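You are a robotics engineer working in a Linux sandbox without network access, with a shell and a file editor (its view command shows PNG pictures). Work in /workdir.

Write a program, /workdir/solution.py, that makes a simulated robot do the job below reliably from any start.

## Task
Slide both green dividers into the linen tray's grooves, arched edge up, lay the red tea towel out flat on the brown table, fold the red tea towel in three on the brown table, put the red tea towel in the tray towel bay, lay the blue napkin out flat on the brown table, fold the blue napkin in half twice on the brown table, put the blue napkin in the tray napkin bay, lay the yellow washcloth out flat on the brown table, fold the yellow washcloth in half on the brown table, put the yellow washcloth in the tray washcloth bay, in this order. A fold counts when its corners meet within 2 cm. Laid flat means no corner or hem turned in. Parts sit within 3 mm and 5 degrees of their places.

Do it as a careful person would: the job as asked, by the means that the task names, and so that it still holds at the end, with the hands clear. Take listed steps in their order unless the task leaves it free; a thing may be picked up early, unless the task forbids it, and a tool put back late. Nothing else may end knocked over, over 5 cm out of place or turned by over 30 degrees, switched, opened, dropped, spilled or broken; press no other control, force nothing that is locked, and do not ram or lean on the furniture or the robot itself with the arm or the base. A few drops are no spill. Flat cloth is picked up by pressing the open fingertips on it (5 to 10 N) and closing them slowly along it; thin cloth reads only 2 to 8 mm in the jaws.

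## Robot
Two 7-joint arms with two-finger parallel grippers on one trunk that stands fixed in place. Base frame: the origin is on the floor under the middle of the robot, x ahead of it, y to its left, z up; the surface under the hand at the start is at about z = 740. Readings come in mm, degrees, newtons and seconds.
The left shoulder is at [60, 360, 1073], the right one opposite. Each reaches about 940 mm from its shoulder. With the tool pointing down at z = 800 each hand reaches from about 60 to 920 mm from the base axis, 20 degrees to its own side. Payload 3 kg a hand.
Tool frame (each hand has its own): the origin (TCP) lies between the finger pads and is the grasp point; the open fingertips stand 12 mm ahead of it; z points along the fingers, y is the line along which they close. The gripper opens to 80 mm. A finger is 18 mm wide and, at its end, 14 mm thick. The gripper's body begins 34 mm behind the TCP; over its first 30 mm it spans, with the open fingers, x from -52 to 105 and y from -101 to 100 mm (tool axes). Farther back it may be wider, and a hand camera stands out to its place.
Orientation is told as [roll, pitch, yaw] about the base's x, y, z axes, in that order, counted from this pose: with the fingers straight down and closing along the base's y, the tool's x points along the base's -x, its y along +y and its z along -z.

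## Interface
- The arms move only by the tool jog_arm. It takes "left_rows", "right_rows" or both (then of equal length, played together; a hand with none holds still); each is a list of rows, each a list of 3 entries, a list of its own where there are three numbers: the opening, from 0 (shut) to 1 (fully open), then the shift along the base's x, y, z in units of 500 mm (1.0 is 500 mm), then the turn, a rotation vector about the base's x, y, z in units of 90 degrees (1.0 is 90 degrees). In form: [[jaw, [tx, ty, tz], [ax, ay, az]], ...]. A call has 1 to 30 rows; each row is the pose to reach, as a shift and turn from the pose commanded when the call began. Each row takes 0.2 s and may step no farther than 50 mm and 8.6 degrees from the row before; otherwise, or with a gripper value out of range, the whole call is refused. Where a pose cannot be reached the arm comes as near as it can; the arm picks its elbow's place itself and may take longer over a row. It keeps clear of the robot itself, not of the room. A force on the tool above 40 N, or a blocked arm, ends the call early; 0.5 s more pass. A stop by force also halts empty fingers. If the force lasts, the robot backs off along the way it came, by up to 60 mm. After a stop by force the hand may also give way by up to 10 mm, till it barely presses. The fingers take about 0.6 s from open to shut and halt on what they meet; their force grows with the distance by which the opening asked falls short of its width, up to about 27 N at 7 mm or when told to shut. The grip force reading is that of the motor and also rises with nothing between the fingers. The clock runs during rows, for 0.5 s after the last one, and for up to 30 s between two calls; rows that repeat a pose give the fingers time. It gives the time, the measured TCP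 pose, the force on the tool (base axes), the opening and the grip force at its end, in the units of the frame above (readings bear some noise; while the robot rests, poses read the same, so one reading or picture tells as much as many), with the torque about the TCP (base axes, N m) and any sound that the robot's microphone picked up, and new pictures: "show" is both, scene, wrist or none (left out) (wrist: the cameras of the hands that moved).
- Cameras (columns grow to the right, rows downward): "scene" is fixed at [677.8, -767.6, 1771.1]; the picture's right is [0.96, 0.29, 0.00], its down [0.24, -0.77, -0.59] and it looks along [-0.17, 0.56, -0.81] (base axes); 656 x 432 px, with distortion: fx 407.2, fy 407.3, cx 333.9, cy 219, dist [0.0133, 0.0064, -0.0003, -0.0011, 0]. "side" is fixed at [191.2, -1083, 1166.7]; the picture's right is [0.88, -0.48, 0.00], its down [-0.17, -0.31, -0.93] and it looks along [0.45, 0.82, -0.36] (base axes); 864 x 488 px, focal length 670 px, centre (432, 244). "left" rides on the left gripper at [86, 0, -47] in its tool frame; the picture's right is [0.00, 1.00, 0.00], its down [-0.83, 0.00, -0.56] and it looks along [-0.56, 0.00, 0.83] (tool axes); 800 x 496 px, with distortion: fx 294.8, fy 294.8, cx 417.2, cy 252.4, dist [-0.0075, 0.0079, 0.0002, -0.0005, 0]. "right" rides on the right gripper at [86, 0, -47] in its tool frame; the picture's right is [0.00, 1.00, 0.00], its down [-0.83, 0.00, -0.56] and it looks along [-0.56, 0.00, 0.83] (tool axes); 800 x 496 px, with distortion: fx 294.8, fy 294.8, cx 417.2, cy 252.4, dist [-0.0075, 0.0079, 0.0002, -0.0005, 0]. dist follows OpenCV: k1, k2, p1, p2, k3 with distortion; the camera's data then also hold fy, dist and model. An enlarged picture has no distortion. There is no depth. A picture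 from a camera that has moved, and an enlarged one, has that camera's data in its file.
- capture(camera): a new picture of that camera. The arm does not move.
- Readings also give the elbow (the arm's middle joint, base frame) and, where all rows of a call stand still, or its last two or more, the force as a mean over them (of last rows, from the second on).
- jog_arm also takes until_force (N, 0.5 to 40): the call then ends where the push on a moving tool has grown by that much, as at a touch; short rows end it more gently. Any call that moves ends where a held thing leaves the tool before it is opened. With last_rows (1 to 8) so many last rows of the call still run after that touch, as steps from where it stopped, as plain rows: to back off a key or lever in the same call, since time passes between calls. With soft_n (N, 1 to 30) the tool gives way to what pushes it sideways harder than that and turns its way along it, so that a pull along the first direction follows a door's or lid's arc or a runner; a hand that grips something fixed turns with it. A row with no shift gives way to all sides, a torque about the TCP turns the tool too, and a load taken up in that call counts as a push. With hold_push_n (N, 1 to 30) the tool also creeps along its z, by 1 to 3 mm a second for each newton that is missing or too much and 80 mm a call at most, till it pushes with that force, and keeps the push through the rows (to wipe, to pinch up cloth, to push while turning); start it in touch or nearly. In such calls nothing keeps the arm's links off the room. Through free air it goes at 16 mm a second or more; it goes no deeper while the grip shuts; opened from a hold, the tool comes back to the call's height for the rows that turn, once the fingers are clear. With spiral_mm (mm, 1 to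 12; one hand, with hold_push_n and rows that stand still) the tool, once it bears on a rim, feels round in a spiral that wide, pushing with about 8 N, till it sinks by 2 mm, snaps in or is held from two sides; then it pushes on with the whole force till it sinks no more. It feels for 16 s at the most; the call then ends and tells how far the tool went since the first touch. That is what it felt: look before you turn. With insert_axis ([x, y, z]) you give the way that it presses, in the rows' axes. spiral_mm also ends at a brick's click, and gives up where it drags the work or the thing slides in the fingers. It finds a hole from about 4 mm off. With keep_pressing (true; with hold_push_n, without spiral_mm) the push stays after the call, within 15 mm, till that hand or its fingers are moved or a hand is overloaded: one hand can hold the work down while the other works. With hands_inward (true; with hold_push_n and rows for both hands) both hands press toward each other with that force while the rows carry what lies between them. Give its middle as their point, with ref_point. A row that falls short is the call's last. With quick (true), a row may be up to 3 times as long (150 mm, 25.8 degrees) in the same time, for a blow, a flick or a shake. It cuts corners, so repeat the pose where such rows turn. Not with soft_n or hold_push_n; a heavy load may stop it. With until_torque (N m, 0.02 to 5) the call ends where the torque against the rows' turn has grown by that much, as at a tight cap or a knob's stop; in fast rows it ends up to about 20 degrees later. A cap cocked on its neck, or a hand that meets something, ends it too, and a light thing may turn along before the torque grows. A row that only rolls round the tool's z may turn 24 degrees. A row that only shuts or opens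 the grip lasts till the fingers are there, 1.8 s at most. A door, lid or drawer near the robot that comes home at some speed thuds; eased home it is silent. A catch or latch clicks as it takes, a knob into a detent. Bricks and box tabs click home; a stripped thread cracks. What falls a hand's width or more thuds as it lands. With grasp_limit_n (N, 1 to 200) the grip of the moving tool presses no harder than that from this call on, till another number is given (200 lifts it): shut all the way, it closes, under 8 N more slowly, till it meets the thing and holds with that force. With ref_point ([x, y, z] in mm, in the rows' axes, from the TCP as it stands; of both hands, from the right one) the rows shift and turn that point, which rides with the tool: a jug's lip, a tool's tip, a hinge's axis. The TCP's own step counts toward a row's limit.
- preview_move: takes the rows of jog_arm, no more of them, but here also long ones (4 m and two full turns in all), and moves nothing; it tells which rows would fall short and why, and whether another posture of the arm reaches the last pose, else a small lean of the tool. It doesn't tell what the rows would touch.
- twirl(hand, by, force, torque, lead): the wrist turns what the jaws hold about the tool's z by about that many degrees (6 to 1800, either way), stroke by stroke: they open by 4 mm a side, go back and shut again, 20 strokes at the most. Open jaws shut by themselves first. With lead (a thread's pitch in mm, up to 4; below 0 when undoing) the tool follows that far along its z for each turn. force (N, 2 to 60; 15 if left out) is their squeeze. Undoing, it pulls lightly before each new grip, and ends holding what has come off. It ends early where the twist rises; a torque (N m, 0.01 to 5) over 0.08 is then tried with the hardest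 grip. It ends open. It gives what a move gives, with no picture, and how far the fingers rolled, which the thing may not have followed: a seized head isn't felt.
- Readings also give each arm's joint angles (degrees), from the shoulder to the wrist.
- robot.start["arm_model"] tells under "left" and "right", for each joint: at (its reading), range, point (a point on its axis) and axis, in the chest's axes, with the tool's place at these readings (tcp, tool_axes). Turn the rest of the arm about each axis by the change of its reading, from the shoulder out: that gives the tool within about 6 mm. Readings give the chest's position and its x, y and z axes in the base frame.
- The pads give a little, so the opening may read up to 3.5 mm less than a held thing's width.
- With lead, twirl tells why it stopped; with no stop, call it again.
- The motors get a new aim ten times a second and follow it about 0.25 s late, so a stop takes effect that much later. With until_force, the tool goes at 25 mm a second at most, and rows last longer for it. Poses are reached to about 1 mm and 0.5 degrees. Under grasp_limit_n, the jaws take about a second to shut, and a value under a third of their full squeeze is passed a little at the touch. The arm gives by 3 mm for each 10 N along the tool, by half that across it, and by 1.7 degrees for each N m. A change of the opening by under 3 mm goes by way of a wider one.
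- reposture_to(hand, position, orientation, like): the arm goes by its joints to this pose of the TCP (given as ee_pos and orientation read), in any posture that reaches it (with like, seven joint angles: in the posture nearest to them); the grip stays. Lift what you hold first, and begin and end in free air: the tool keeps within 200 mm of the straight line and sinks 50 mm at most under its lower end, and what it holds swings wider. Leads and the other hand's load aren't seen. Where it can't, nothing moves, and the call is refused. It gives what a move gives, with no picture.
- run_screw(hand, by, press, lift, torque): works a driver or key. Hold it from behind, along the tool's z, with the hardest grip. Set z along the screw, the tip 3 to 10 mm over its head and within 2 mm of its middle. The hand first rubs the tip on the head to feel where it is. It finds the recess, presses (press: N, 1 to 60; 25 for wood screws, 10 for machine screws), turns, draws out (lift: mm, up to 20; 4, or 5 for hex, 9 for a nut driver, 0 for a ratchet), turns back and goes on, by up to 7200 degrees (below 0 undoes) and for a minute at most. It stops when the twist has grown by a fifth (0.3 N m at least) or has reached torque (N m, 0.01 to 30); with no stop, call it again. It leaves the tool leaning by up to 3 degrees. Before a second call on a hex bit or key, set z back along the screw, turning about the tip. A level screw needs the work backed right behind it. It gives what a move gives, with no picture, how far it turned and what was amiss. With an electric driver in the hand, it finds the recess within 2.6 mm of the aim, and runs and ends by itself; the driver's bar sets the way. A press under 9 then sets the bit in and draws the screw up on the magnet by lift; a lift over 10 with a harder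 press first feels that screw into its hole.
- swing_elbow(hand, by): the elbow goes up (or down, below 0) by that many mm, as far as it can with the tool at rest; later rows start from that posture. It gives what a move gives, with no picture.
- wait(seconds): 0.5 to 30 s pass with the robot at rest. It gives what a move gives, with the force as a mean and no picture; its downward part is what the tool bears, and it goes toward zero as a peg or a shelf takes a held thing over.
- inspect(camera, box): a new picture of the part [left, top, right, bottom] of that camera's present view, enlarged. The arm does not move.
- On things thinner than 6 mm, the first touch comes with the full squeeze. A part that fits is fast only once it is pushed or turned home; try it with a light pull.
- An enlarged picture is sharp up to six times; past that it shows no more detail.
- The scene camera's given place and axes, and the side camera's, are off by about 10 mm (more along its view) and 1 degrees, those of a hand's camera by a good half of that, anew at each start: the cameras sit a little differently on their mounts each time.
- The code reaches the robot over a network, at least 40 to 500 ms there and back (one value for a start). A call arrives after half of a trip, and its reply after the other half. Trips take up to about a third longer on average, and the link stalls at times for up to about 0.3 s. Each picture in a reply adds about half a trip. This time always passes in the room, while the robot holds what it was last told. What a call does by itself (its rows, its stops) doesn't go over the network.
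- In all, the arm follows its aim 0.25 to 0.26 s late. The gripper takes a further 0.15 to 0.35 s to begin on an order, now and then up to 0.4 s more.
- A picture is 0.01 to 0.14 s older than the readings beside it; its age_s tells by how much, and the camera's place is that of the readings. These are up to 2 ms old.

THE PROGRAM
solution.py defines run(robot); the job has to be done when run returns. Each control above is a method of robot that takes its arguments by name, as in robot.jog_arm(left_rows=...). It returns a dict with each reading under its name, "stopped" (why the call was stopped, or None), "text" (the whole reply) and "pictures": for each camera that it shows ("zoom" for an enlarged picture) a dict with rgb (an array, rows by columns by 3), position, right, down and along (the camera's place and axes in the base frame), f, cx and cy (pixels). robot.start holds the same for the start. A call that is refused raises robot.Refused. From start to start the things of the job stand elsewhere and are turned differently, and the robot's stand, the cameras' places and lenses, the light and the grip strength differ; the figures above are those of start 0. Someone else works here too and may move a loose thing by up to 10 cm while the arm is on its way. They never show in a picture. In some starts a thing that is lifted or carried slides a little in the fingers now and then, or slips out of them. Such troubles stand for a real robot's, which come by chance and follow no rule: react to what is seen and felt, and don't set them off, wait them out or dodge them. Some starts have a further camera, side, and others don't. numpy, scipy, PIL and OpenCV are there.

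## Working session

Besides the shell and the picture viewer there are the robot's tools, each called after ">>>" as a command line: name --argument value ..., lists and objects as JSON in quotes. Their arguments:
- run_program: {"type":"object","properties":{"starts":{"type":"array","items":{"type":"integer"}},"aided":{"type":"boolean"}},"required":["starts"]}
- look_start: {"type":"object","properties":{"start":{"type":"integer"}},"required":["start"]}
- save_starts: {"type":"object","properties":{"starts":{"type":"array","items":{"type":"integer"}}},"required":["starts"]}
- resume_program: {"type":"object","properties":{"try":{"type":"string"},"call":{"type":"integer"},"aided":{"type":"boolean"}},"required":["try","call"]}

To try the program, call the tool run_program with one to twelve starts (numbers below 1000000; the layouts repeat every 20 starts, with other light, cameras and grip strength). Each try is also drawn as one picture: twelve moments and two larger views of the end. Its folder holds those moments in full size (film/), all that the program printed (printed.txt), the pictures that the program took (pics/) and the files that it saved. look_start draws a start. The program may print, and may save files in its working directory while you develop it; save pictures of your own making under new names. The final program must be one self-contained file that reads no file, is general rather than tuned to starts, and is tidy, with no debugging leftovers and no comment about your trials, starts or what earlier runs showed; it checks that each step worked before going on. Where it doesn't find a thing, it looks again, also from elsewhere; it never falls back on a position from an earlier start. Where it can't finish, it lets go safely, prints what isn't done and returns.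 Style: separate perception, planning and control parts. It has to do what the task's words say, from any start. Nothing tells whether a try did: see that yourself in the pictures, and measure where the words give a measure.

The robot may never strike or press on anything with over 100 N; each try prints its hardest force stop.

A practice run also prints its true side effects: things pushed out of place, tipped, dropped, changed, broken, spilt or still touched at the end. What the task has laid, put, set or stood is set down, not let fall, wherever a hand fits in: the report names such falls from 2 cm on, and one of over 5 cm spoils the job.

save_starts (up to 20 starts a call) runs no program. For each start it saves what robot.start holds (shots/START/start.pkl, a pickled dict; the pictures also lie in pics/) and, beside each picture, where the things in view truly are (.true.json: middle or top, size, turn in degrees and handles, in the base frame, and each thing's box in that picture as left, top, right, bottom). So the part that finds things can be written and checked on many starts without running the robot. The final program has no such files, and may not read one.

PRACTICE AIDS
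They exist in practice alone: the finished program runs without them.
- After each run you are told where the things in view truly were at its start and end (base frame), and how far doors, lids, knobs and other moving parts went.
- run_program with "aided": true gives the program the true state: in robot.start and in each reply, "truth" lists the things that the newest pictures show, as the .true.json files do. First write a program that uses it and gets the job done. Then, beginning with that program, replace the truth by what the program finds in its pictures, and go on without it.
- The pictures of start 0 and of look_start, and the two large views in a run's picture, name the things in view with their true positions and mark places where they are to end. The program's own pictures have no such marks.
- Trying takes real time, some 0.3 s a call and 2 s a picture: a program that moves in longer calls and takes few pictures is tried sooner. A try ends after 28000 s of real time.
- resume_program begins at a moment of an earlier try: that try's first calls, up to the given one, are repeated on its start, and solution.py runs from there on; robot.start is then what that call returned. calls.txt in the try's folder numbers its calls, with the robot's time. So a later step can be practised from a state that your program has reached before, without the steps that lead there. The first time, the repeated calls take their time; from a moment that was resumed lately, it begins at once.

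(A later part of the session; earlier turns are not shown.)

```bash
cd /workdir; cat src/j_cloth.py src/k_linen.py src/z_job.py
```

```text
# ======================================================================================
# Control: handling cloth
# ======================================================================================

ASIDE = {"left": Pose(vec(330, 470, 1120), tool(-90)), "right": Pose(vec(400, -380, 1050), tool(60))}


class ClothHands:
    """The elementary moves on cloth: look, pinch, let go, trail, spread, turn over and lay in."""

    TAUT, STROKE, TIP_OVER = 8.0, 45.0, 26.0

    def __init__(self, arms, scene):
        self.arms, self.scene, self.z = arms, scene, scene.table_z
        self.places, self.misses = {}, 0

    # Looking.

    def outline_in(self, view, cloth, around):
        plan = Plan(view, around, 430, self.z + cloth.thick + 1)
        x, y = np.moveaxis(plan.xy, -1, 0)
        area = (x > self.scene.near_x + 3) & (x < self.scene.near_x + 690) & (y < self.scene.wall_y - 4)
        mask = cloth_mask(plan, cloth.colour, area & (y > self.scene.tray.middle[1] + TRAY_WIDTH / 2 + 12),
                          np.linalg.norm(plan.xy - self.scene.rest_at, axis=2) < 0.7 * REST_LENGTH)
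        return None if mask is None else Outline(plan, mask)

    def view_of(self, spot, yaw=0):
        hand = "left" if spot[1] > -60 else "right"
        target = lifted((spot[0], min(spot[1], self.scene.wall_y - 190)), self.z)
        pose = viewpoint(target + 110 * lifted(toward(yaw), 0), 500, yaw, 24)
        if not feasible(hand, pose):
            pose = overhead(hand, target, 500, yaw, 20)
        self.clear_for([hand])
        return self.arms.view_from(hand, pose, 0.95)

    def look(self, cloth):
        """The cloth's whole outline, from above where it was last seen or put, or else elsewhere."""
        near = self.scene.near_x
        spot, others = self.places[cloth], [vec(near + 200, 100), vec(near + 380, 380), vec(near + 250, -200)]
        for attempt in range(7):
            outline = self.outline_in(self.view_of(spot, -90 * (attempt % 3 == 2)), cloth, spot)
            if outline and not outline.cut_off:
                self.places[cloth] = outline.centre
                return outline
            spot = outline.box().mean(0) if outline else others[attempt % 3]
        raise Unfinished(f"the {cloth.name} was not found")

    # Holding.

    def clear_for(self, hands):
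        """Sends an idle hand out of the way."""
        for hand in HANDS:
            if hand not in hands and not self.arms.fly(hand, ASIDE[hand]):
                self.arms.go(hand, ASIDE[hand])

    def hover(self, grips):
        """Brings the hands over their pinches, a little apart and the farther one first."""
        middle = np.mean([grip.pose.at for grip in grips.values()], axis=0)
        poses = {hand: leaning(hand, Pose(grip.pose.at + 45 * unit(grip.pose.at - middle) + 130 * UP, grip.pose.axes))
                 for hand, grip in sorted(grips.items(), key=lambda item: -item[1].pose.at[0])}
        for busy in (grips, ()):
            self.clear_for(busy)
            if all(self.arms.fly(hand, pose) for hand, pose in poses.items()):
                return True
        return False

    def holding(self, cloth, hands):
        return all(0.25 * cloth.thick + 0.7 < self.arms.width(hand) < 17 for hand in hands)

    def pinch(self, cloth, grips, nip=HEM_NIP, layers=1):
        """Presses the fingertips down and shuts them slowly."""
        arms = self.arms

        def stage(placed, left_open, height=0.0):
            return {hand: Step(*raised(closing_pose(grip, nip, placed), height + sunk[hand]), left_open)
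                    for hand, grip in grips.items()}

        sunk, width = dict.fromkeys(grips, layers * cloth.thick), nip.opening
        if not arms.move(in_step(stage(width, width, 50), stage(width, width, 9)), step=36, hold=1):
            self.let_go(grips)
            return False
        stages = [stage(width, width, 9)] * 4
        sunk = {hand: height + 9 for hand, height in sunk.items()}
        for _ in range(6):
            widths = [*np.arange(width, 7, -max(5, width / 9)), 0]
            for before, after in zip(widths, widths[1:]):
                stages += [stage(max(after, 3), before), stage(max(after, 3), after)]
            if arms.move(in_step(*stages, stage(3, 0)), hold_push_n=nip.press, insert_axis=[0, 0, -1]):
                break
            stages, width = [], min(map(arms.width, grips))
            sunk = {hand: arms.aim[hand].at[2] - closing_pose(grip, nip, width).at[2] for hand, grip in grips.items()}
        held = self.holding(cloth, grips)
        self.misses = 0 if held else self.misses + 1
        if not held:
            self.let_go(grips)
        return held

    def let_go(self, hands, stroke=(0, 0), opening=34):
        """Opens the fingers and rises; a stroke first brushes flat the hem that stood between them."""
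        arms = self.arms
        arms.move({hand: [Step(opening=opening)] for hand in hands})
        beyond = {hand: Pose(arms.aim[hand].at + (*stroke, 0), arms.aim[hand].axes) for hand in hands}
        self.mark("open", hands)
        arms.move({hand: [leaning(hand, pose), leaning(hand, raised(pose, 25))] for hand, pose in beyond.items()}, step=14)
        arms.move({hand: [leaning(hand, raised(pose, 125))] for hand, pose in beyond.items()})

    def carry(self, cloth, paths, **options):
        """Moves hands that hold cloth; if one loses it, the others put it down."""
        arms = self.arms
        if arms.move(paths, **options) and all(arms.width(hand) > 0.7 for hand in paths):
            return True
        arms.move({hand: [leaning(hand, Pose(lifted(arms.aim[hand].at, self.z + 90), arms.aim[hand].axes), 20)]
                   for hand in paths})
        self.let_go(paths)
        return False

    # Moves.

    def shift(self, cloth, grips, spot):
        """Lifts a heap of cloth and puts it down at a spot."""
        (hand, grip), = grips.items()
        if not (self.hover(grips) and self.pinch(cloth, grips)):
            return False
        self.places[cloth] = spot
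        path = [tip_pose(grip.pinch.at, self.z + 240, tool(grip.yaw)), tip_pose(spot, self.z + 240, tool(-90)),
                tip_pose(spot, self.z + 25, tool(-90))]
        if not self.carry(cloth, {hand: [leaning(hand, pose) for pose in path]}):
            return False
        self.let_go(grips)
        return True

    def trail(self, cloth, grips):
        """Lets the cloth hang from one pinch and draws it out along the table's near side."""
        (hand, grip), = grips.items()
        if not self.pinch(cloth, grips):
            return None
        length, way = diagonal(cloth), vec(0, 1 if hand == "left" else -1)
        middle = self.places[cloth] = vec(self.scene.near_x + 135, 90)
        end = middle + way * length / 2
        start = end - way * (length + 60)

        def at(xy, height, yaw=-135 * way[1]):
            return leaning(hand, tip_pose(xy, self.z + height, tool(yaw)))

        if not (self.carry(cloth, {hand: [at(grip.pinch.at, 0.7 * length, grip.yaw), at(start, length + 15)]}, hold=3)
                and self.carry(cloth, {hand: [at(start + 60 * way, length - 35), at(end - 35 * way, 28), at(end, 9)]},
                               step=36)):
            return None
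        self.let_go(grips)
        return {hand: end}

    def spread_stages(self, cloth, grips, slack):
        """The poses that lift a cloth by two pinches, and a maker of those over its laying place."""
        scene, (left, right) = self.scene, (grips[hand].pinch.at for hand in HANDS)
        span, bearing, middle = size(left - right) + self.TAUT, 90 + (heading(left - right) + 90) % 360 - 180, (left + right) / 2
        drop = cloth.length if span < 1.15 * cloth.width else cloth.width
        breadth = max(span + 14, cloth.width)
        end = vec(385 if drop > 300 else 410,
                  min(scene.rest_y + (50 if drop > 300 else 48) + breadth / 2, scene.wall_y - 240 - breadth / 2))

        def at(run, height, span, tilt):
            return pair_steps(grips, end + (run, 0), self.z + height, span, tilt=tilt)

        run = next(run for run in np.arange(1.3 * drop + 60, 0, -10) if all(
            reach_margin(hand, pose) > 12 for hand, pose in at(run, drop + 20, span + slack, 35).items()))
        eased = np.clip(bearing, 55, 125)
        swung = middle + abs(bearing - eased) / 70 * (vec(520, end[1]) - middle)
        lift = [pair_steps(grips, middle, self.z + 18, span, bearing),
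                pair_steps(grips, swung, self.z + 90, span, eased),
                pair_steps(grips, swung, self.z + 0.6 * drop, span, (eased + 90) / 2),
                pair_steps(grips, (swung + end + (run, 0)) / 2, self.z + drop + 20, span, 90, 18),
                at(run, drop + 20, span, 35)]
        return [{hand: leaning(hand, pose) for hand, pose in stage.items()} for stage in lift], at, run, drop, span

    def can_spread(self, cloth, grips, slack):
        down = {hand: grip.pose for hand, grip in grips.items()}
        return self.hover(grips) and self.arms.can_move(in_step(down, *self.spread_stages(cloth, grips, slack)[0]))

    def spread(self, cloth, grips, slack):
        """Lifts the cloth by two pinches, pulls them taut and lays it down toward the robot."""
        arms = self.arms
        lift, at, run, drop, span = self.spread_stages(cloth, grips, slack)
        if not self.pinch(cloth, grips):
            return None
        self.places[cloth] = (at(0, 0, 0, 0)["left"].at + (drop / 2 - BITE, 0, 0))[:2]
        if not self.carry(cloth, in_step(*lift), step=42):
            return None
        if slack:
            arms.move(in_step(at(run, drop + 20, span + slack, 35)), step=5, until_force=3)
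            span = arms.pose("left").at[1] - arms.pose("right").at[1] - 2
        down = at(0, cloth.thick + 4, span, 0)
        if not self.carry(cloth, in_step(at(run, drop + 10, span, 35), at(run - 50, drop - 40, span, 35),
                                         at(50, 28, span, 0), down), step=34):
            return None
        self.mark("laid", grips)
        self.let_go(grips, (-self.STROKE, 0), 24)
        return {hand: pose.at[:2] for hand, pose in down.items()}

    def drape_stages(self, cloth, grips, fold, path):
        """The poses that lift a pinched cloth till it hangs free, and those that lay it down folded."""
        way, start = vec(*fold.way), middle_of(grips)
        landing = vec(self.scene.near_x + fold.lands[0], self.scene.wall_y - fold.lands[1])
        lift = [carried(grips, start, self.z + height, 0, self.TAUT) for height in (22, 0.8 * path[0][1])]
        lay = [carried(grips, landing + run * way, self.z + height, swing_to(grips, way), self.TAUT)
               for run, height in [*path, (0, fold.layers * cloth.thick + 7)]]
        return lift + lay[:1], lay[1:]

    def drape(self, cloth, grips, fold, path):
        """Folds a pinched cloth: lets it hang from the hands and lays it down along a path."""
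        lift, lay = self.drape_stages(cloth, grips, fold, path)
        self.places[cloth] = np.mean([pose.at[:2] for pose in lay[-1].values()], axis=0) - 50 * vec(*fold.way)
        if not self.carry(cloth, in_step(*lift), step=26, hold=3):
            return False
        self.mark("hang", grips)
        if not self.carry(cloth, in_step(*lay), step=18):
            return False
        self.mark("laid", grips)
        self.let_go(grips, self.TIP_OVER * vec(*fold.way), 24)
        return True

    def lay_in(self, cloth, grips, depth, nip):
        """Lets a pinched stack hang, draws its end over the wall of its bay and lays it in."""
        tray, start = self.scene.tray, middle_of(grips)
        inward = unit(sum(grip.pinch.inward for grip in grips.values()))
        axis, wall, top = ((tray.across, -145, TRAY_RIM) if abs(inward @ tray.across) > 0.7
                           else (tray.along, -90, TRAY_FLOOR + DIVIDER_HEIGHT))
        bay, way = tray.bay(CLOTHS.index(cloth)), -axis * np.sign(axis @ inward)
        hang = depth - BITE - nip.deeper
        end, clear = hang - depth / 2 + 3, TRAY_FLOOR + DIVIDER_HEIGHT + hang + 45

        def lifting(run, height):
            return carried(grips, start + run * inward, self.z + height, 0, self.TAUT)

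        def laying(run, height):
            return carried(grips, bay + run * way, self.z + height, swing_to(grips, way), self.TAUT)

        self.places[cloth] = start + 0.75 * hang * inward
        if not self.carry(cloth, in_step(lifting(8, 24), lifting(0.4 * hang, 0.7 * hang), lifting(0.75 * hang, hang + 10),
                                         lifting(0.75 * hang, clear)), step=28):
            return False
        self.mark("hang", grips)
        self.places[cloth] = bay
        if not self.carry(cloth, in_step(laying(wall - 25, clear)), step=30, hold=2):
            return False
        if not self.carry(cloth, in_step(laying(wall - 25, top + hang - 22), laying(wall + 35, top + hang - 35),
                                         laying(end - 20, TRAY_FLOOR + 40), laying(end, TRAY_FLOOR + 17)), step=16):
            return False
        self.mark("down", grips)
        self.let_go(grips, self.LAST_STROKE * way, 24)
        self.clear_for(["right"])
        return True

    LAST_STROKE = 14

    def mark(self, what, hands):
        pass

# ======================================================================================
# Control: one cloth from heap to bay
# ======================================================================================

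class Linen:
    """Spreads, folds and stows the cloths, judging each move by a new look."""

    def __init__(self, arms, scene):
        self.arms, self.scene, self.z = arms, scene, scene.table_z
        self.hands = ClothHands(arms, scene)
        self.waiting = list(CLOTHS)
        for cloth in CLOTHS:
            outline = self.hands.outline_in(scene.first_views["left"], cloth, SURVEY_AT["left"])
            self.hands.places[cloth] = outline.centre if outline else SURVEY_AT["left"][:2]

    def make_room(self, cloth):
        """Moves the cloths that wait their turn to free spots along the wall."""
        scene, places = self.scene, self.hands.places
        for other in self.waiting:
            for _ in range(3):
                free = [spot for spot in (vec(scene.near_x + run, scene.wall_y - 135) for run in (430, 160))
                        if all(size(spot - places[one]) > 200 for one in self.waiting if one is not other)]
                if other is cloth or not free or places[other][1] > scene.wall_y - 185:
                    break
                grip = plan_grip("left", heap_pinch(self.hands.look(other), vec(1, 0)), self.z)
                if grip:
                    self.hands.shift(other, {"left": grip}, free[0])

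    def flatten(self, cloth):
        laid, tried = None, []
        for _ in range(30):
            self.make_room(cloth)
            outline = self.hands.look(cloth)
            if is_flat(outline, cloth):
                return outline
            laid = self.open_out(cloth, outline, laid, tried)
        raise Unfinished(f"the {cloth.name} would not lie flat")

    def open_out(self, cloth, outline, laid, tried):
        """Makes the best move that the arms can manage; tells how it left the cloth."""
        hands = self.hands
        for move in opening_moves(outline, cloth, laid, tried, 8 * (hands.misses % 3)):
            if max(pinch.at[1] for pinch in move.pinches) > self.scene.wall_y - 125:
                continue
            if move.kind == "trail":
                grips = plan_single(move.pinches[0], self.z)
                if not (grips and hands.hover(grips)):
                    continue
                spots = hands.trail(cloth, grips)
            else:
                slack = 70 if move.kind == "slant" else 0 if coverage(outline, cloth) > 0.85 and min(move.beliefs) > 0.3 else 35
                grips = next((grips for grips in plan_pairs(move.pinches, self.z)
                              if hands.can_spread(cloth, grips, slack)), None)
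                if not grips:
                    continue
                spots = hands.spread(cloth, grips, slack)
            tried.append((move.kind, np.mean([pinch.at for pinch in move.pinches], axis=0), outline.area))
            if not spots:
                return laid if hands.misses else None
            beliefs = [next(belief for pinch, belief in zip(move.pinches, move.beliefs) if pinch is grip.pinch)
                       for grip in grips.values()]
            return Laid(move.kind, np.array([spots[hand] for hand in grips]), beliefs)
        raise Unfinished(f"the {cloth.name} lies out of reach")

    def fold_grips(self, cloth, pinches, fold, path):
        """The hands' grips for a fold, standing ready over them; or None."""
        hands = self.hands
        for grips in plan_pairs(pinches, self.z):
            lift, lay = hands.drape_stages(cloth, grips, fold, path)
            if all(size(pose.axes[:2, 2]) < 0.3 for pose in lay[-1].values()) and hands.hover(grips):
                return grips
        return None

    def fold(self, cloth, outline, fold, nip=LINE_NIP):
        frame = Frame(outline, fold.way)
        extent, overhang = frame.sides[1::2].mean(), nip.opening / 2
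        path = drape_path((1 - fold.share) * extent - overhang, fold.share * extent - overhang, overhang)
        grips = self.fold_grips(cloth, line_pinches(frame, fold.share), fold, path)
        return (bool(grips) and self.hands.pinch(cloth, grips, nip, fold.layers // 2)
                and self.hands.drape(cloth, grips, fold, path))

    def fold_by_end(self, cloth, outline, fold, nip=STACK_NIP):
        frame = Frame(outline, fold.way)
        extent, overhang = frame.sides[1::2].mean(), BITE + nip.deeper
        path = drape_path(extent - overhang, extent / 2 - overhang, overhang - 6)
        grips = self.fold_grips(cloth, end_pinches(outline, *frame.tips[1:3]), fold, path)
        return (bool(grips) and self.hands.pinch(cloth, grips, nip, fold.layers // 2)
                and self.hands.drape(cloth, grips, fold, path))

    def stow(self, cloth, outline, handle, nip=STACK_NIP):
        frame = Frame(outline, handle)
        if frame.sides[2] > 200:
            grips = next(iter(plan_pairs(end_pinches(outline, *frame.tips[1:3]), self.z)), {"": None})
        else:
            grips = {"right": plan_grip("right", middle_pinch(outline, *frame.tips[1:3]), self.z, vec(-1, -1))}
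        return (all(grips.values()) and self.hands.hover(grips) and self.hands.pinch(cloth, grips, nip, cloth.folds[-1].layers)
                and self.hands.lay_in(cloth, grips, frame.sides[1::2].mean(), nip))


def is_flat(outline, cloth):
    frame = Frame(outline)
    error = frame.sides - (cloth.width, cloth.length) * 2
    return frame.cut.max() < 10.5 and frame.bulge < 12 and error.min() > -14 - 2 * (cloth is TOWEL) and error.max() < 13

def run(robot):
    arms = Arms(robot)
    scene = Scene(arms)
    scene.survey()
    arms.go("left", HOME["left"])
    DividerFitter(arms, scene).fit_both()
```

```bash
cd /workdir; cat src/g_arms.py src/h_scene.py; sed -n 1,75p src/e_plan.py
```

```text
# ======================================================================================
# Control: the arms
# ======================================================================================

Step = namedtuple("Step", "at axes opening", defaults=(None, None, None))
FLYING_Z = NOMINAL_TABLE + 140


def between(a, b, share):
    change = Rotation.from_matrix(b.axes @ a.axes.T).as_rotvec()
    return Pose(a.at + share * (b.at - a.at),
                Rotation.from_rotvec(share * change).as_matrix() @ a.axes)


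def raised(pose, by):
    return Pose(pose.at + by * UP, pose.axes)


class Arms:
    """Moves the hands through poses in the base frame and takes their pictures."""

    def __init__(self, robot):
        self.robot, self.reading = robot, robot.start
        self.aim = {hand: self.pose(hand) for hand in HANDS}
        self.opening = {hand: FULL_OPENING for hand in HANDS}
        self.mount = {hand: np.zeros(6) for hand in HANDS}

    def pose(self, hand):
        roll, pitch, yaw = self.reading[hand + "_orientation"]
        return Pose(vec(*self.reading[hand + "_ee_pos"]), tool(yaw, pitch, roll))

    def width(self, hand):
        return self.reading[hand + "_gripper_width"]

    def force(self, hand):
        return vec(*self.reading[hand + "_contact_force"])

    @staticmethod
    def blend(hand, start, goal, share):
        """The pose part of the way, turning through the wrist's range and not past its stop."""
        spin = twist(hand, goal) - twist(hand, start)
        spin += easy_yaw(hand, goal.at) - easy_yaw(hand, start.at)
        pose = between(start, Pose(goal.at, turn(UP, -spin) @ goal.axes), share)
        return within_reach(hand, Pose(pose.at, turn(UP, share * spin) @ pose.axes))

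    def rows(self, paths, step):
        """For each hand, a pose and an opening per row; the hands pass their steps together."""
        rows = {hand: [(self.aim[hand], self.opening[hand])] for hand in paths}
        for steps in zip(*paths.values()):
            legs, count = {}, 1
            for hand, (at, axes, opening) in zip(paths, (Step(*s) for s in steps)):
                start, before = rows[hand][-1]
                goal = Pose(start.at if at is None else at, start.axes if axes is None else axes)
                way = [self.blend(hand, start, goal, share) for share in np.linspace(0, 1, 21)]
                for a, b in zip(way, way[1:]):
                    count = max(count, math.ceil(20 * size(b.at - a.at) / step),
                                math.ceil(20 * angle_of(b.axes @ a.axes.T) / 8.3))
                legs[hand] = (start, goal, before if opening is None else opening)
            for hand, (start, goal, opening) in legs.items():
                for k in range(1, count + 1):
                    pose, last = self.blend(hand, start, goal, k / count), rows[hand][-1][0]
                    parts = math.ceil(size(pose.at - last.at) / 49.5)
                    rows[hand].append((pose if parts < 2 else between(last, pose, 1 / parts), opening))
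        return {hand: hand_rows[1:] for hand, hand_rows in rows.items()}

    def orders(self, rows):
        """The rows as the robot takes them: shifts and turns from the present aim."""
        return {hand + "_rows": [
            [opening / FULL_OPENING, ((pose.at - self.aim[hand].at) / 500).tolist(),
             (Rotation.from_matrix(pose.axes @ self.aim[hand].axes.T).as_rotvec(True) / 90).tolist()]
            for pose, opening in hand_rows] for hand, hand_rows in rows.items()}

    def can_move(self, paths):
        """Asks the robot whether it would get through these steps."""
        rows = {hand: r[::-math.ceil(len(r) / 30)][::-1] for hand, r in self.rows(paths, 48).items()}
        try:
            return "fall short" not in self.robot.preview_move(**self.orders(rows))["text"]
        except self.robot.Refused:
            return True

    def move(self, paths, step=48, hold=0, **options):
        """Runs each hand's list of steps; False if the robot ended the move early."""
        rows = {hand: r + r[-1:] * hold for hand, r in self.rows(paths, step).items()}
        for first in range(0, max(map(len, rows.values())), 30):
            part = {hand: r[first:first + 30] for hand, r in rows.items()}
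            orders = self.orders(part)
            for hand in rows:
                self.aim[hand], self.opening[hand] = part[hand][-1]
            self.reading = self.robot.jog_arm(**orders, **options)
            yielding = "hold_push_n" in options or "soft_n" in options
            astray = any(size(self.pose(hand).at - self.aim[hand].at) > 9 for hand in rows)
            failed = bool(self.reading["stopped"]) or astray and not yielding
            if failed:
                break
        for hand in rows:
            # Rows count from the commanded pose, which the robot does not tell: estimate it.
            self.aim[hand] = between(self.aim[hand], self.pose(hand), 1 if failed or yielding else 0.6)
        return not failed

    def fly(self, hand, pose):
        """Takes a hand through free air by its joints, so that its elbow stays up and off the wall."""
        pose, start = within_reach(hand, pose), self.robot.start
        if size(self.aim[hand].at - pose.at) < 8 and angle_of(self.aim[hand].axes @ pose.axes.T) < 3:
            return True
        if self.aim[hand].at[2] < FLYING_Z - 20:
            self.rise([hand], FLYING_Z - self.aim[hand].at[2])
        posture = upright_posture(start["arm_model"][hand], vec(*start["chest position"]), hand, pose)
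        angles = Rotation.from_matrix(pose.axes @ tool().T).as_euler("xyz", degrees=True)
        try:
            self.reading = self.robot.reposture_to(hand=hand, position=pose.at.tolist(),
                                                   orientation=angles.tolist(), like=posture.tolist())
        except self.robot.Refused:
            return False
        self.aim[hand] = self.pose(hand)
        return size(self.aim[hand].at - pose.at) < 10

    def go(self, hand, pose=None, opening=None, **options):
        return self.move({hand: [Step(*(pose or (None, None)), opening)]}, **options)

    def rise(self, hands, by, **options):
        return self.move({hand: [raised(self.aim[hand], by)] for hand in hands}, **options)

    def settle(self, hand, pose, within=0.8):
        """Repeats an order till the hand stands where it is wanted."""
        for _ in range(4):
            now = self.pose(hand)
            if size(now.at - pose.at) < within and angle_of(now.axes @ pose.axes.T) < 0.4 * within:
                break
            self.go(hand, pose, hold=1)

    def push_down(self, hand, force, rows, **options):
        """Lets the hand sink till it bears on something with this force."""
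        return self.go(hand, hold=rows, hold_push_n=force, insert_axis=[0, 0, -1], **options)

    def picture(self, hand, box=None):
        reply = (self.robot.inspect(camera=hand, box=box) if box
                 else self.robot.capture(camera=hand))
        return next(iter(reply["pictures"].values()))

    def view(self, hand, zoom=None):
        """The hand camera's present view; with zoom, the half width of a box about its middle."""
        box = None
        if zoom:
            camera = self.robot.start["pictures"][hand]
            x, y, half = camera["cx"], camera["cy"], zoom * camera["f"]
            bottom = min(y + 0.62 * half, y + 0.37 * camera["f"])
            box = [int(x - half), max(int(bottom - 1.24 * half), 0), int(x + half), int(bottom)]
        return View(self.picture(hand, box), self.mount[hand])

    def view_from(self, hand, pose, zoom=None):
        self.fly(hand, pose)
        self.go(hand, pose, FULL_OPENING, hold=1)
        return self.view(hand, zoom)


# ======================================================================================
# Control: looking round
# ======================================================================================

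HOME = {"left": Pose(vec(380, 430, 1080), tool()), "right": Pose(vec(380, -430, 1080), tool())}
SURVEY_AT = {"left": vec(540, 250, NOMINAL_TABLE), "right": vec(600, -400, NOMINAL_TABLE)}
SURVEY_VIEWS = ((330, -45, 30), (330, -35, 0), (330, 35, 0), (330, 45, 30), (450, 0, 25))


class Scene:
    """What has been measured of the table and the tray."""

    def __init__(self, arms):
        self.arms = arms
        self.table_z = self.near_x = self.wall_y = self.tray = self.rest_at = self.rest_y = None
        self.first_views = {}

    def survey(self):
        """Calibrates both hand cameras on their halves of the table, and measures the table."""
        pictures = {hand: [] for hand in HANDS}
        for shift in (0, -60):
            for height, yaw, pitch in SURVEY_VIEWS:
                self.arms.move({hand: [viewpoint(SURVEY_AT[hand] + (shift, 0, 0), height, sign * yaw, pitch)]
                                for hand, sign in zip(HANDS, (-1, 1))}, hold=2, show="wrist")
                for hand in HANDS:
                    pictures[hand].append(self.arms.reading["pictures"].get(hand)
                                          or self.arms.picture(hand))
            results = {hand: calibrate(pictures[hand], SURVEY_AT[hand]) for hand in HANDS}
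            if all(mount is not None for mount, _ in results.values()):
                break
        else:
            raise Unfinished("the hand cameras found too little to calibrate on")
        for hand in HANDS:
            self.arms.mount[hand] = results[hand][0]
            self.first_views[hand] = View(pictures[hand][-1], results[hand][0])
        view = self.first_views["left"]
        self.table_z = table_height(results["left"][1])
        self.near_x = table_edge(view, self.table_z, 0, (180, 420), (-100, 500))
        self.wall_y = table_edge(view, self.table_z, 1, (500, 780), (self.near_x + 20, self.near_x + 400))
        self.find_tray(self.first_views["right"])

    def find_tray(self, view=None):
        """Searches the right half of the table for the tray, from several places if need be."""
        rim_z = self.table_z + TRAY_RIM
        for shift in ((0, 0), (0, -120), (-100, 0), (0, 140)):
            if view is None:
                pose = overhead("right", SURVEY_AT["right"] + (*shift, 0), 450, 0, 25)
                view = self.arms.view_from("right", pose)
            tray = fit_tray(view, rim_z, search_tray(view, rim_z))
            if tray and self.tray:
                self.tray = Tray(tray.middle, tray.angle + 180 * (tray.along @ self.tray.along < 0))
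            elif tray:
                self.tray = orient_tray(view, self.table_z + TRAY_FLOOR, tray)
            if tray:
                return
            view = None
        raise Unfinished("the tray was not found")

    def view_tray(self, spot_of, height, zoom):
        """A view from above a spot of the tray, on which the tray's pose is measured anew."""
        rim_z = self.table_z + TRAY_RIM
        for _ in range(3):
            facing = 180 + (self.tray.angle + 90) % 180 - 90
            pose = overhead("right", lifted(spot_of(self.tray), rim_z), height, facing)
            view = self.arms.view_from("right", pose, zoom)
            tray = fit_tray(view, rim_z, self.tray)
            if tray:
                self.tray = tray
                return view
            self.find_tray()
        raise Unfinished("the tray could not be measured")


# ======================================================================================
# Planning: reach, viewpoints and divider grasps
# ======================================================================================

def stretch(hand, pose):
    """The distance from shoulder to wrist with the tool at this pose."""
    span = pose.at - WRIST_BACK * pose.axes[:, 2] - SHOULDER[hand]
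    along = span @ pose.axes[:, 2]
    return math.hypot(along, math.sqrt(max(span @ span - along ** 2, 0)) - WRIST_ASIDE)


def reach_margin(hand, pose):
    return ARM_LENGTH - stretch(hand, pose)


def within_reach(hand, pose):
    """The pose, moved in or out at its height if the arm cannot stretch or fold that far."""
    outward = unit(lifted(pose.at - WRIST_BACK * pose.axes[:, 2] - SHOULDER[hand], 0))
    for _ in range(8):
        now = stretch(hand, pose)
        if ARM_FOLDED - 6 <= now <= ARM_LENGTH - 4:
            break
        pose = Pose(pose.at + outward * (np.clip(now, ARM_FOLDED - 6, ARM_LENGTH - 4) - now), pose.axes)
    return pose


def easy_yaw(hand, at):
    """The yaw at which the last joint stands in the middle of its range."""
    return heading(at[:2] - SHOULDER[hand][:2]) + (-45 if hand == "left" else 45)


def twist(hand, pose):
    """How far the tool is turned from its easy yaw; the wrist allows about 160 either way."""
    forward = -pose.axes[:2, 0] - left_of(pose.axes[:2, 1])
    return (heading(forward) - easy_yaw(hand, pose.at) + 180) % 360 - 180


def feasible(hand, pose):
    return ARM_FOLDED < stretch(hand, pose) < ARM_LENGTH - 6 and abs(twist(hand, pose)) < 157


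def upright_posture(model, chest, hand, pose):
    """The joint angles that give this tool pose with the elbow straight up."""
    def miss(free):
        at, axes = vec(*model["tcp"]), np.transpose(model["tool_axes"])
        changes = np.insert(free, 2, 0) - model["at"]
        for point, axis, change in reversed(list(zip(model["point"], model["axis"], changes))):
            rotation = turn(axis, change)
            at, axes = point + rotation @ (at - point), rotation @ axes
        return np.r_[chest + at - pose.at, 200 * Rotation.from_matrix(axes @ pose.axes.T).as_rotvec()]

    bearing = heading(pose.at - SHOULDER[hand]) * model["axis"][0][2]
    guess = vec(bearing, 0, 110, 0, 70, -45 + twist(hand, pose) * model["axis"][6][2])
    return np.insert(least_squares(miss, guess).x, 2, 0)


def flipped(pose):
    """The same grasp with the two fingers changing places."""
    return Pose(pose.at, pose.axes * (-1, -1, 1))


def viewpoint(target, height, yaw, pitch):
    """The tool pose whose camera looks at a target from this height above it."""
    axes = tool(yaw, pitch)
    along = axes @ CAMERA_ALONG
    return Pose(target + along * height / along[2] - axes @ CAMERA_AT, axes)


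def overhead(hand, target, height, yaw, pitch=32):
    """A viewpoint within reach, with the picture's rows level with yaw or its opposite."""
    for lower in np.arange(1, 0.5, -0.05):
        for slant, angle in itertools.product((0, 8, 16), (yaw, yaw + 180)):
            pose = viewpoint(target, height * lower, angle, pitch - slant)
            if feasible(hand, pose):
```

```bash
cd /workdir; cat dev/x7.py dev/x4.py dev/dbg2.py dev/build.sh dev/dry.py; cat /tmp/d2.py /tmp/d3.py
```

```text
def wide(arms,hands,tag):
    for h in hands:
        p=SPY[0].r.inspect(camera=h,box=[167,168,667,478])['pictures']['zoom']
        cv2.imwrite(f'f{SPY[0].n:03d}_{tag}_{h[0]}.jpg',cv2.resize(p['rgb'][:,:,::-1],(600,372),interpolation=cv2.INTER_AREA))
def close_look(arms,o,tag):
    lo,hi=o.points[:,1].min(),o.points[:,1].max()
    P={'left':viewpoint(vec(o.centre[0],hi-15,742),150,-90,-12),'right':viewpoint(vec(o.centre[0],lo+15,742),150,90,-12)}
    if P['left'].at[1]>480: P['left']=viewpoint(vec(o.centre[0],hi-15,742),170,-90,5)
    for h in HANDS:
        if arms.fly(h,P[h]):
            arms.go(h,P[h],80,hold=1); p=arms.picture(h,[237,140,597,340])
            cv2.imwrite(f'c{SPY[0].n:03d}_{tag}_{h[0]}.jpg',cv2.resize(p['rgb'][:,:,::-1],(720,400),interpolation=cv2.INTER_AREA))
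H46,H60=Nip(16,50,.5,0,9),Nip(30,64,.5,0,9)
T,N,W=CLOTHS
PLAN={0:[(T,'A46'),(N,'M3 46'),(W,'E46')],1:[(T,'A60'),(N,'M8 60'),(W,'E60')],2:[(T,'E46'),(N,'MS 46'),(W,'E46')],3:[(T,'E60'),(N,'R 60'),(W,'E60')],4:[(T,'A46'),(N,'R 46'),(W,'E46')],
      5:[(N,'MS 60'),(W,'E46'),(T,'E46')],6:[(N,'M3 60'),(W,'E60'),(T,'A60')],7:[(N,'M8 46'),(W,'E60'),(T,'E60')],8:[(N,'R 46'),(T,'E46'),(W,'E46')],
      9:[(W,'E46'),(N,'MS 46'),(T,'A46')],10:[(W,'E46'),(N,'M3 46'),(T,'E46')],11:[(W,'E60'),(T,'A60'),(N,'R 60')]}
def EXP(robot,key):
    arms,scene=quick_scene(robot); L=Linen(arms,scene); H=L.hands
    plan=PLAN[key]; L.waiting=[c for c,_ in plan]
    ClothHands.LAST_STROKE=(14,28)[key//2%2]
    def mark(what,hands):
        who=sys._getframe(1).f_code.co_name
        if who in('lay_in','drape'):
            if what=='hang': far_snap(np.mean([arms.pose(h).at for h in hands],0)-(0,0,70),who,170)
            wide(arms,list(hands),who[:3]+what)
            log('NOTE',what,[arms.width(h) for h in hands])
    H.mark=mark
    lk=ClothHands.look
    def look(s,c):
        if arms.reading['t']>760 and LAST['flatting']: raise Unfinished('time')
        o=lk(s,c); LAST['cov']=coverage(o,c); return o
    ClothHands.look=look
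    global is_flat
    fl=is_flat
    def is_flat(o,c):
        if fl(o,c): return True
        f=Frame(o); LAST['near']+=coverage(o,c)>0.88
        return LAST['near']>2 and abs(f.sides-(c.width,c.length)*2).max()<25 and f.cut.max()<20 and f.bulge<16
    def fold_m(o,fold,kind):
        frame=Frame(o,fold.way); e=frame.sides[1::2].mean(); w=60; path=drape_path(e/2-w/2,e/2-w/2,w/2)
        grips=L.fold_grips(N,line_pinches(frame,.5),fold,path)
        if not grips: return log('NOTE noreach')
        if kind=='MS':
            g=grips['right'].pose
            arms.move({'right':[Step(*raised(g,50),74),Step(*raised(g,10))]},step=36,hold=1); arms.push_down('right',2.5,8); arms.rise(['right'],2.5,hold=1)
            ok=H.pinch(N,{'left':grips['left']},Nip(w/2,w,.5,0,8),2); wide(arms,['right'],'Mhalf')
            arms.move({'right':[Step(opening=v) for v in (60,48,36,24,14,6,0,0)]})
        else: ok=H.pinch(N,grips,Nip(w/2,w,.5,0,int(kind[1:])),2)
        ws=[arms.width(h) for h in HANDS]; log('NOTE',kind,ws); wide(arms,HANDS,kind)
        if ok and min(ws)>2.6: return H.drape(N,grips,fold,path)
        H.let_go(grips,(0,0),50); return False
    def after(cloth,tag,close=True):
        LAST['tag']=tag; o=H.look(cloth); log('NOTE',LAST['text'])
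        if close: close_look(arms,o,tag)
        return o
    for cloth,steps in plan:
        try:
            LAST.update(near=0,flatting=True)
            o=L.flatten(cloth); log('NOTE FLAT'); LAST['flatting']=False; handle=cloth.handle
            for _ in range(3):
                ok=L.fold(cloth,o,cloth.folds[0]); o=after(cloth,'F1',ok)
                if ok: break
            if cloth is N:
                kind=steps.split()[0]; ok=False
                if kind!='R':
                    ok=fold_m(o,N.folds[1],kind); o=after(cloth,kind,ok)
                for _ in range(2):
                    if ok: break
                    ok=L.fold_by_end(N,o,N.folds[1]); o=after(cloth,'R',ok); handle=(1,0)
            elif steps[0]=='E': handle=(0,1)
            for _ in range(2):
                if L.stow(cloth,o,handle,H46 if '46' in steps else H60): break
                o=after(cloth,'again',False)
            bay=scene.tray.bay(CLOTHS.index(cloth))
            v=arms.view_from('right',overhead('right',lifted(bay,750),330,180),0.72); truth(cloth,'bay')
            pickle.dump((v.__dict__,scene.tray.middle,scene.tray.angle),open(f'bay_{cloth.colour}.pkl','wb'))
            cv2.imwrite(f'b{SPY[0].n:03d}{cloth.colour[0]}{steps[-3:].strip()}.jpg',Plan(v,bay,190,755,.7).rgb[:,:,::-1])
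        except Unfinished as e:
            log('Unfinished:',e); break
        L.waiting.remove(cloth)
        if arms.reading['t']>660: break
def rect(x0,x1,y0,y1,a=0):
    p=Plan.__new__(Plan); p.origin=vec(100,-300); p.cell=1.; st=np.arange(860.); p.xy=p.origin+np.stack(np.meshgrid(st,st,indexing='ij'),-1); p.seen=np.ones((860,860),bool); p.rgb=np.zeros((860,860,3),np.uint8)
    d=p.xy-((x0+x1)/2,(y0+y1)/2)
    return Outline(p,(abs(d@toward(a))<(x1-x0)/2)&(abs(d@toward(a+90))<(y1-y0)/2))
def EXP(robot,key):
    Z=810
    arms=Arms(robot); sc=Scene(arms); ry=[-55,16][key%2]; sc.table_z,sc.near_x,sc.wall_y,sc.rest_y,sc.tray=Z,300,628,ry,Tray((625,-480),0)
    L=Linen.__new__(Linen); L.arms,L.scene,L.z=arms,sc,Z; H=L.hands=ClothHands(arms,sc); y=ry+45
    H.holding=lambda *h:True; arms.view=lambda *a:None; arms.width=lambda h:3
    mv=arms.move
    def move(paths,**k):
        if 'hold_push_n' in k: k={}
        r=mv(paths,**k)
        if not r: log('NOTE FAILED',sys._getframe(1).f_code.co_name,[(arms.pose(h).at-Step(*p[-1]).at) for h,p in paths.items() if Step(*p[-1]).at is not None])
        return r
    arms.move=move
    wrap(Arms,'can_move',lambda r,*a: log('NOTE can_move',r)); wrap(Arms,'fly',lambda r,s,h,p: r or log('NOTE nofly',h,p.at))
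    sc.rest_at=vec(700,-142); F1,F2=NAPKIN.folds
    A=[lambda:L.fold(NAPKIN,rect(380,672,y,y+292),F1),lambda:L.fold(NAPKIN,rect(380,672,143,288),F2),lambda:L.stow(NAPKIN,rect(470,615,140,285),(-1,0)),lambda:L.fold(NAPKIN,rect(380,672,y,y+292,8),F1)]
    B=[lambda:L.fold(NAPKIN,rect(380,672,y,y+292,-8),F1),lambda:L.fold_by_end(NAPKIN,rect(380,672,143,288),F2),lambda:L.stow(NAPKIN,rect(450,595,140,285),(1,0)),lambda:L.stow(TOWEL,rect(480,620,32,284),(0,1))]
    C=[lambda:L.fold(TOWEL,rect(355,775,y,y+252),TOWEL.folds[0]),lambda:L.stow(TOWEL,rect(480,620,32,284),(-1,0)),lambda:L.fold(WASHCLOTH,rect(380,645,y,y+260),WASHCLOTH.folds[0]),
       lambda:L.stow(WASHCLOTH,rect(410,542,18,278),(0,1))]
    for i,f in enumerate([A,B,C][key//2%3]):
        H.view_of(vec(500,130)); t=arms.reading['t']; r=f(); log('NOTE',i,r and getattr(r,'kind',r),round(arms.reading['t']-t))
# ---- cloth dev hooks
def snap(arms,hands,tag):
    for h in hands:
        p=SPY[0].r.inspect(camera=h,box=[267,230,567,416])['pictures']['zoom']
        cv2.imwrite(f'f{SPY[0].n:03d}_{tag}_{h[0]}.jpg',cv2.resize(p['rgb'][:,:,::-1],(400,248),interpolation=cv2.INTER_AREA))
def far_snap(at,tag,half=230):
    "zoom of the fixed cameras round a place; refreshes the truth"
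    for cam in ('scene','side'):
        c=SPY[0].start['pictures'].get(cam)
        if not c: continue
        d=at-vec(*c['position']); z=d@c['along']; u=c['cx']+c['f']*(d@c['right'])/z; v=c['cy']+c['f']*(d@c['down'])/z; r=c['f']*half/z
        H,W=c['rgb'].shape[:2]; u=np.clip(u,r*1.2,W-r*1.2); v=np.clip(v,r,H-r)
        p=SPY[0].inspect(camera=cam,box=[int(u-r*1.2),int(v-r),int(u+r*1.2),int(v+r)])['pictures']['zoom']
        cv2.imwrite(f's{SPY[0].n:03d}_{tag}_{cam}.jpg',cv2.resize(p['rgb'][:,:,::-1],(480,400),interpolation=cv2.INTER_AREA))
LAST={}
def _looked(o,s,cloth):
    f=Frame(o); sides=[round(x) for x in f.sides]
    log('   LOOK',cloth.colour,'area %.3f'%(o.area/cloth.length/cloth.width),'sides',sides,'cut',f.cut.round(),'bulge',round(f.bulge),'at',o.centre)
    LAST.update(o=o,name=f'o{SPY[0].n:03d}{cloth.colour[0]}.jpg',text=' '.join(map(str,sides))+' c%d '%f.cut.max()+LAST.pop('tag',''))
    draw(o,LAST['name'],text=LAST['text'])
    if SAVE: pickle.dump((cv2.imencode('.png',o.plan.rgb)[1],o.plan.origin,np.packbits(o.plan.seen),cloth.colour,s.scene.near_x,s.scene.wall_y),open(f'p{SPY[0].n:03d}.pkl','wb'))
SAVE=True
wrap(ClothHands,'look',_looked)
_hold=ClothHands.holding
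def _holding(s,cloth,hands):
    LAST['w']=[s.arms.width(h) for h in hands]; return _hold(s,cloth,hands)
ClothHands.holding=_holding
def _pinched(r,s,cloth,grips,*a,**k):
    who=sys._getframe(2).f_code.co_name; P=[g.pinch for g in grips.values()]
    log('   PINCH',who,r,LAST.pop('w',None))
    if 'o' in LAST: draw(LAST['o'],LAST['name'],marks=[p.at for p in P],lines=[(p.at,p.at-30*p.inward) for p in P],text=LAST['text']+' '+who[:6]+('' if r else ' X'))
wrap(ClothHands,'pinch',_pinched)
def quick_scene(robot):
    arms=Arms(robot); scene=Scene(arms); scene.survey()
    arms.go("left", HOME["left"]); DividerFitter(arms, scene).fit_both()
    log('scene',scene.table_z,scene.near_x,scene.wall_y,scene.rest_y)
    return arms,scene
def truth(cloth,tag=''):
    t=SPY[0].T.get(cloth.name); log('   TRUTH',tag,cloth.colour,{k:v for k,v in (t or {}).items() if k not in('name','box')})
#!/bin/bash
# build.sh [experiment file]: dev build with logging
cd /workdir; cat src/*.py dev/keys.py dev/debug.py dev/dc.py dev/dbg2.py $@ > solution.py; python3 -m py_compile solution.py && python3 -m pyflakes solution.py 2>/dev/null | head -20
# dry run of the cloth moves against a perfect fake robot, on a saved outline
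import sys,pickle,glob,numpy as np
src=open('/workdir/solution.py').read(); exec(src)
os.chdir('/tmp')
class Fake:
    Refused=Exception
    def __init__(s):
        s.start=pickle.load(open('/workdir/shots/0/start.pkl','rb')); s.r=dict(s.start); s.P={h:Pose(vec(*s.start[h+'_ee_pos']),tool()) for h in HANDS}; s.worst=[]
    def inspect(s,**kw): return {'pictures':{'zoom':s.start['pictures']['left']}}
    def capture(s,**kw): return s.inspect()
    def preview_move(s,**kw): return {'text':'ok'}
    def reposture_to(s,hand,position,orientation,like):
        r,p,y=orientation; s.P[hand]=Pose(vec(*position),tool(y,p,r)); s.r[hand+'_ee_pos']=position; s.r[hand+'_orientation']=orientation; s.r['t']+=2.5; s.r['stopped']=None
        return dict(s.r)
    def jog_arm(s,**kw):
        n=0
        for h in HANDS:
            rows=kw.get(h+'_rows')
            if not rows: continue
            b=s.P[h]; prev=b; n=len(rows); assert n<=30
            for j,t,a in rows:
                p=Pose(b.at+500*vec(*t),Rotation.from_rotvec(vec(*a)*90,degrees=True).as_matrix()@b.axes)
                assert 0<=j<=1 and size(p.at-prev.at)<=50 and angle_of(p.axes@prev.axes.T)<=8.6,(j,size(p.at-prev.at),angle_of(p.axes@prev.axes.T)); prev=p
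                if reach_margin(h,p)<3 or abs(twist(h,p))>158: s.worst.append((sys._getframe(3).f_code.co_name,h,p.at.round(),round(reach_margin(h,p)),round(twist(h,p))))
            s.P[h]=p; s.r[h+'_ee_pos']=p.at.tolist(); s.r[h+'_orientation']=Rotation.from_matrix(p.axes@np.diag([-1.,1,-1])).as_euler('xyz',degrees=True).tolist(); s.r[h+'_gripper_width']=max(80*j,3)
        s.r['t']+=0.2*n+0.8; s.r['stopped']=None
        return dict(s.r)

def rect(x0,x1,y0,y1):
    p=Plan.__new__(Plan); p.origin=vec(100,-300); p.cell=1.; st=np.arange(860.); p.xy=p.origin+np.stack(np.meshgrid(st,st,indexing='ij'),-1); p.seen=np.ones((860,860),bool); p.rgb=np.zeros((860,860,3),np.uint8)
    return Outline(p,(p.xy[...,0]>x0)&(p.xy[...,0]<x1)&(p.xy[...,1]>y0)&(p.xy[...,1]<y1))
C={c.colour:c for c in CLOTHS}
def loadp(f):
    png,origin,seen,colour,nx,wy=pickle.load(open(f,'rb'))
    p=Plan.__new__(Plan); p.origin=origin; p.cell=1.; st=np.arange(860.); p.xy=p.origin+np.stack(np.meshgrid(st,st,indexing='ij'),-1)
    p.seen=np.unpackbits(seen)[:860*860].reshape(860,860)>0; p.rgb=cv2.imdecode(png,1)
    x,y=np.moveaxis(p.xy,-1,0); area=(x>nx+3)&(x<nx+690)&(y<wy-4)&(y>-310)
    return p,area,C[colour]
def loado(f):
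    p,area,c=loadp(f); m=cloth_mask(p,c.colour,area); return (None if m is None else Outline(p,m)),c
def fake(ry=-30):
    fk=Fake(); sp=Spy(fk); SPY[:]=[sp]; arms=Arms(sp); sc=Scene(arms); sc.table_z,sc.near_x,sc.wall_y,sc.rest_y,sc.tray=740,300,628,ry,Tray((625,-480),0)
    sc.rest_at=vec(700,-142); sc.first_views['left']=View(fk.start['pictures']['left']); return fk,Linen(arms,sc)
exec(open('/workdir/dev/dry.py').read())
for key in range(6):
    fk=Fake(); sp=Spy(fk); SPY[:]=[sp]
    exec(open('/workdir/dev/x4.py').read()); EXP(sp,key); print(key,fk.worst[:6])
exec(open('/workdir/dev/dry.py').read())
look0,flat0=ClothHands.look,is_flat
for key in range(12):
    fk,L=fake(); is_flat=flat0
    quick_scene=lambda r:(L.arms,L.scene)
    def lk(s,c):
        tag=LAST.get('tag')
        R={('red',None):(355,775,10,262),('red','F1'):(480,620,30,282),('blue',None):(380,670,10,300),('blue','F1'):(380,670,143,288),('yellow',None):(380,640,10,270),('yellow','F1'):(410,540,10,270)}
        o=rect(*R.get((c.colour,tag),(470,615,140,285))); _looked(o,s,c); return o
    SAVE=False; ClothHands.look=lk; Linen.make_room=lambda s,c:None
    fk.start['pictures']['zoom']=fk.start['pictures']['left']
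    EXP(SPY[0],key); print(key,round(fk.r['t']),fk.worst[:4])
```

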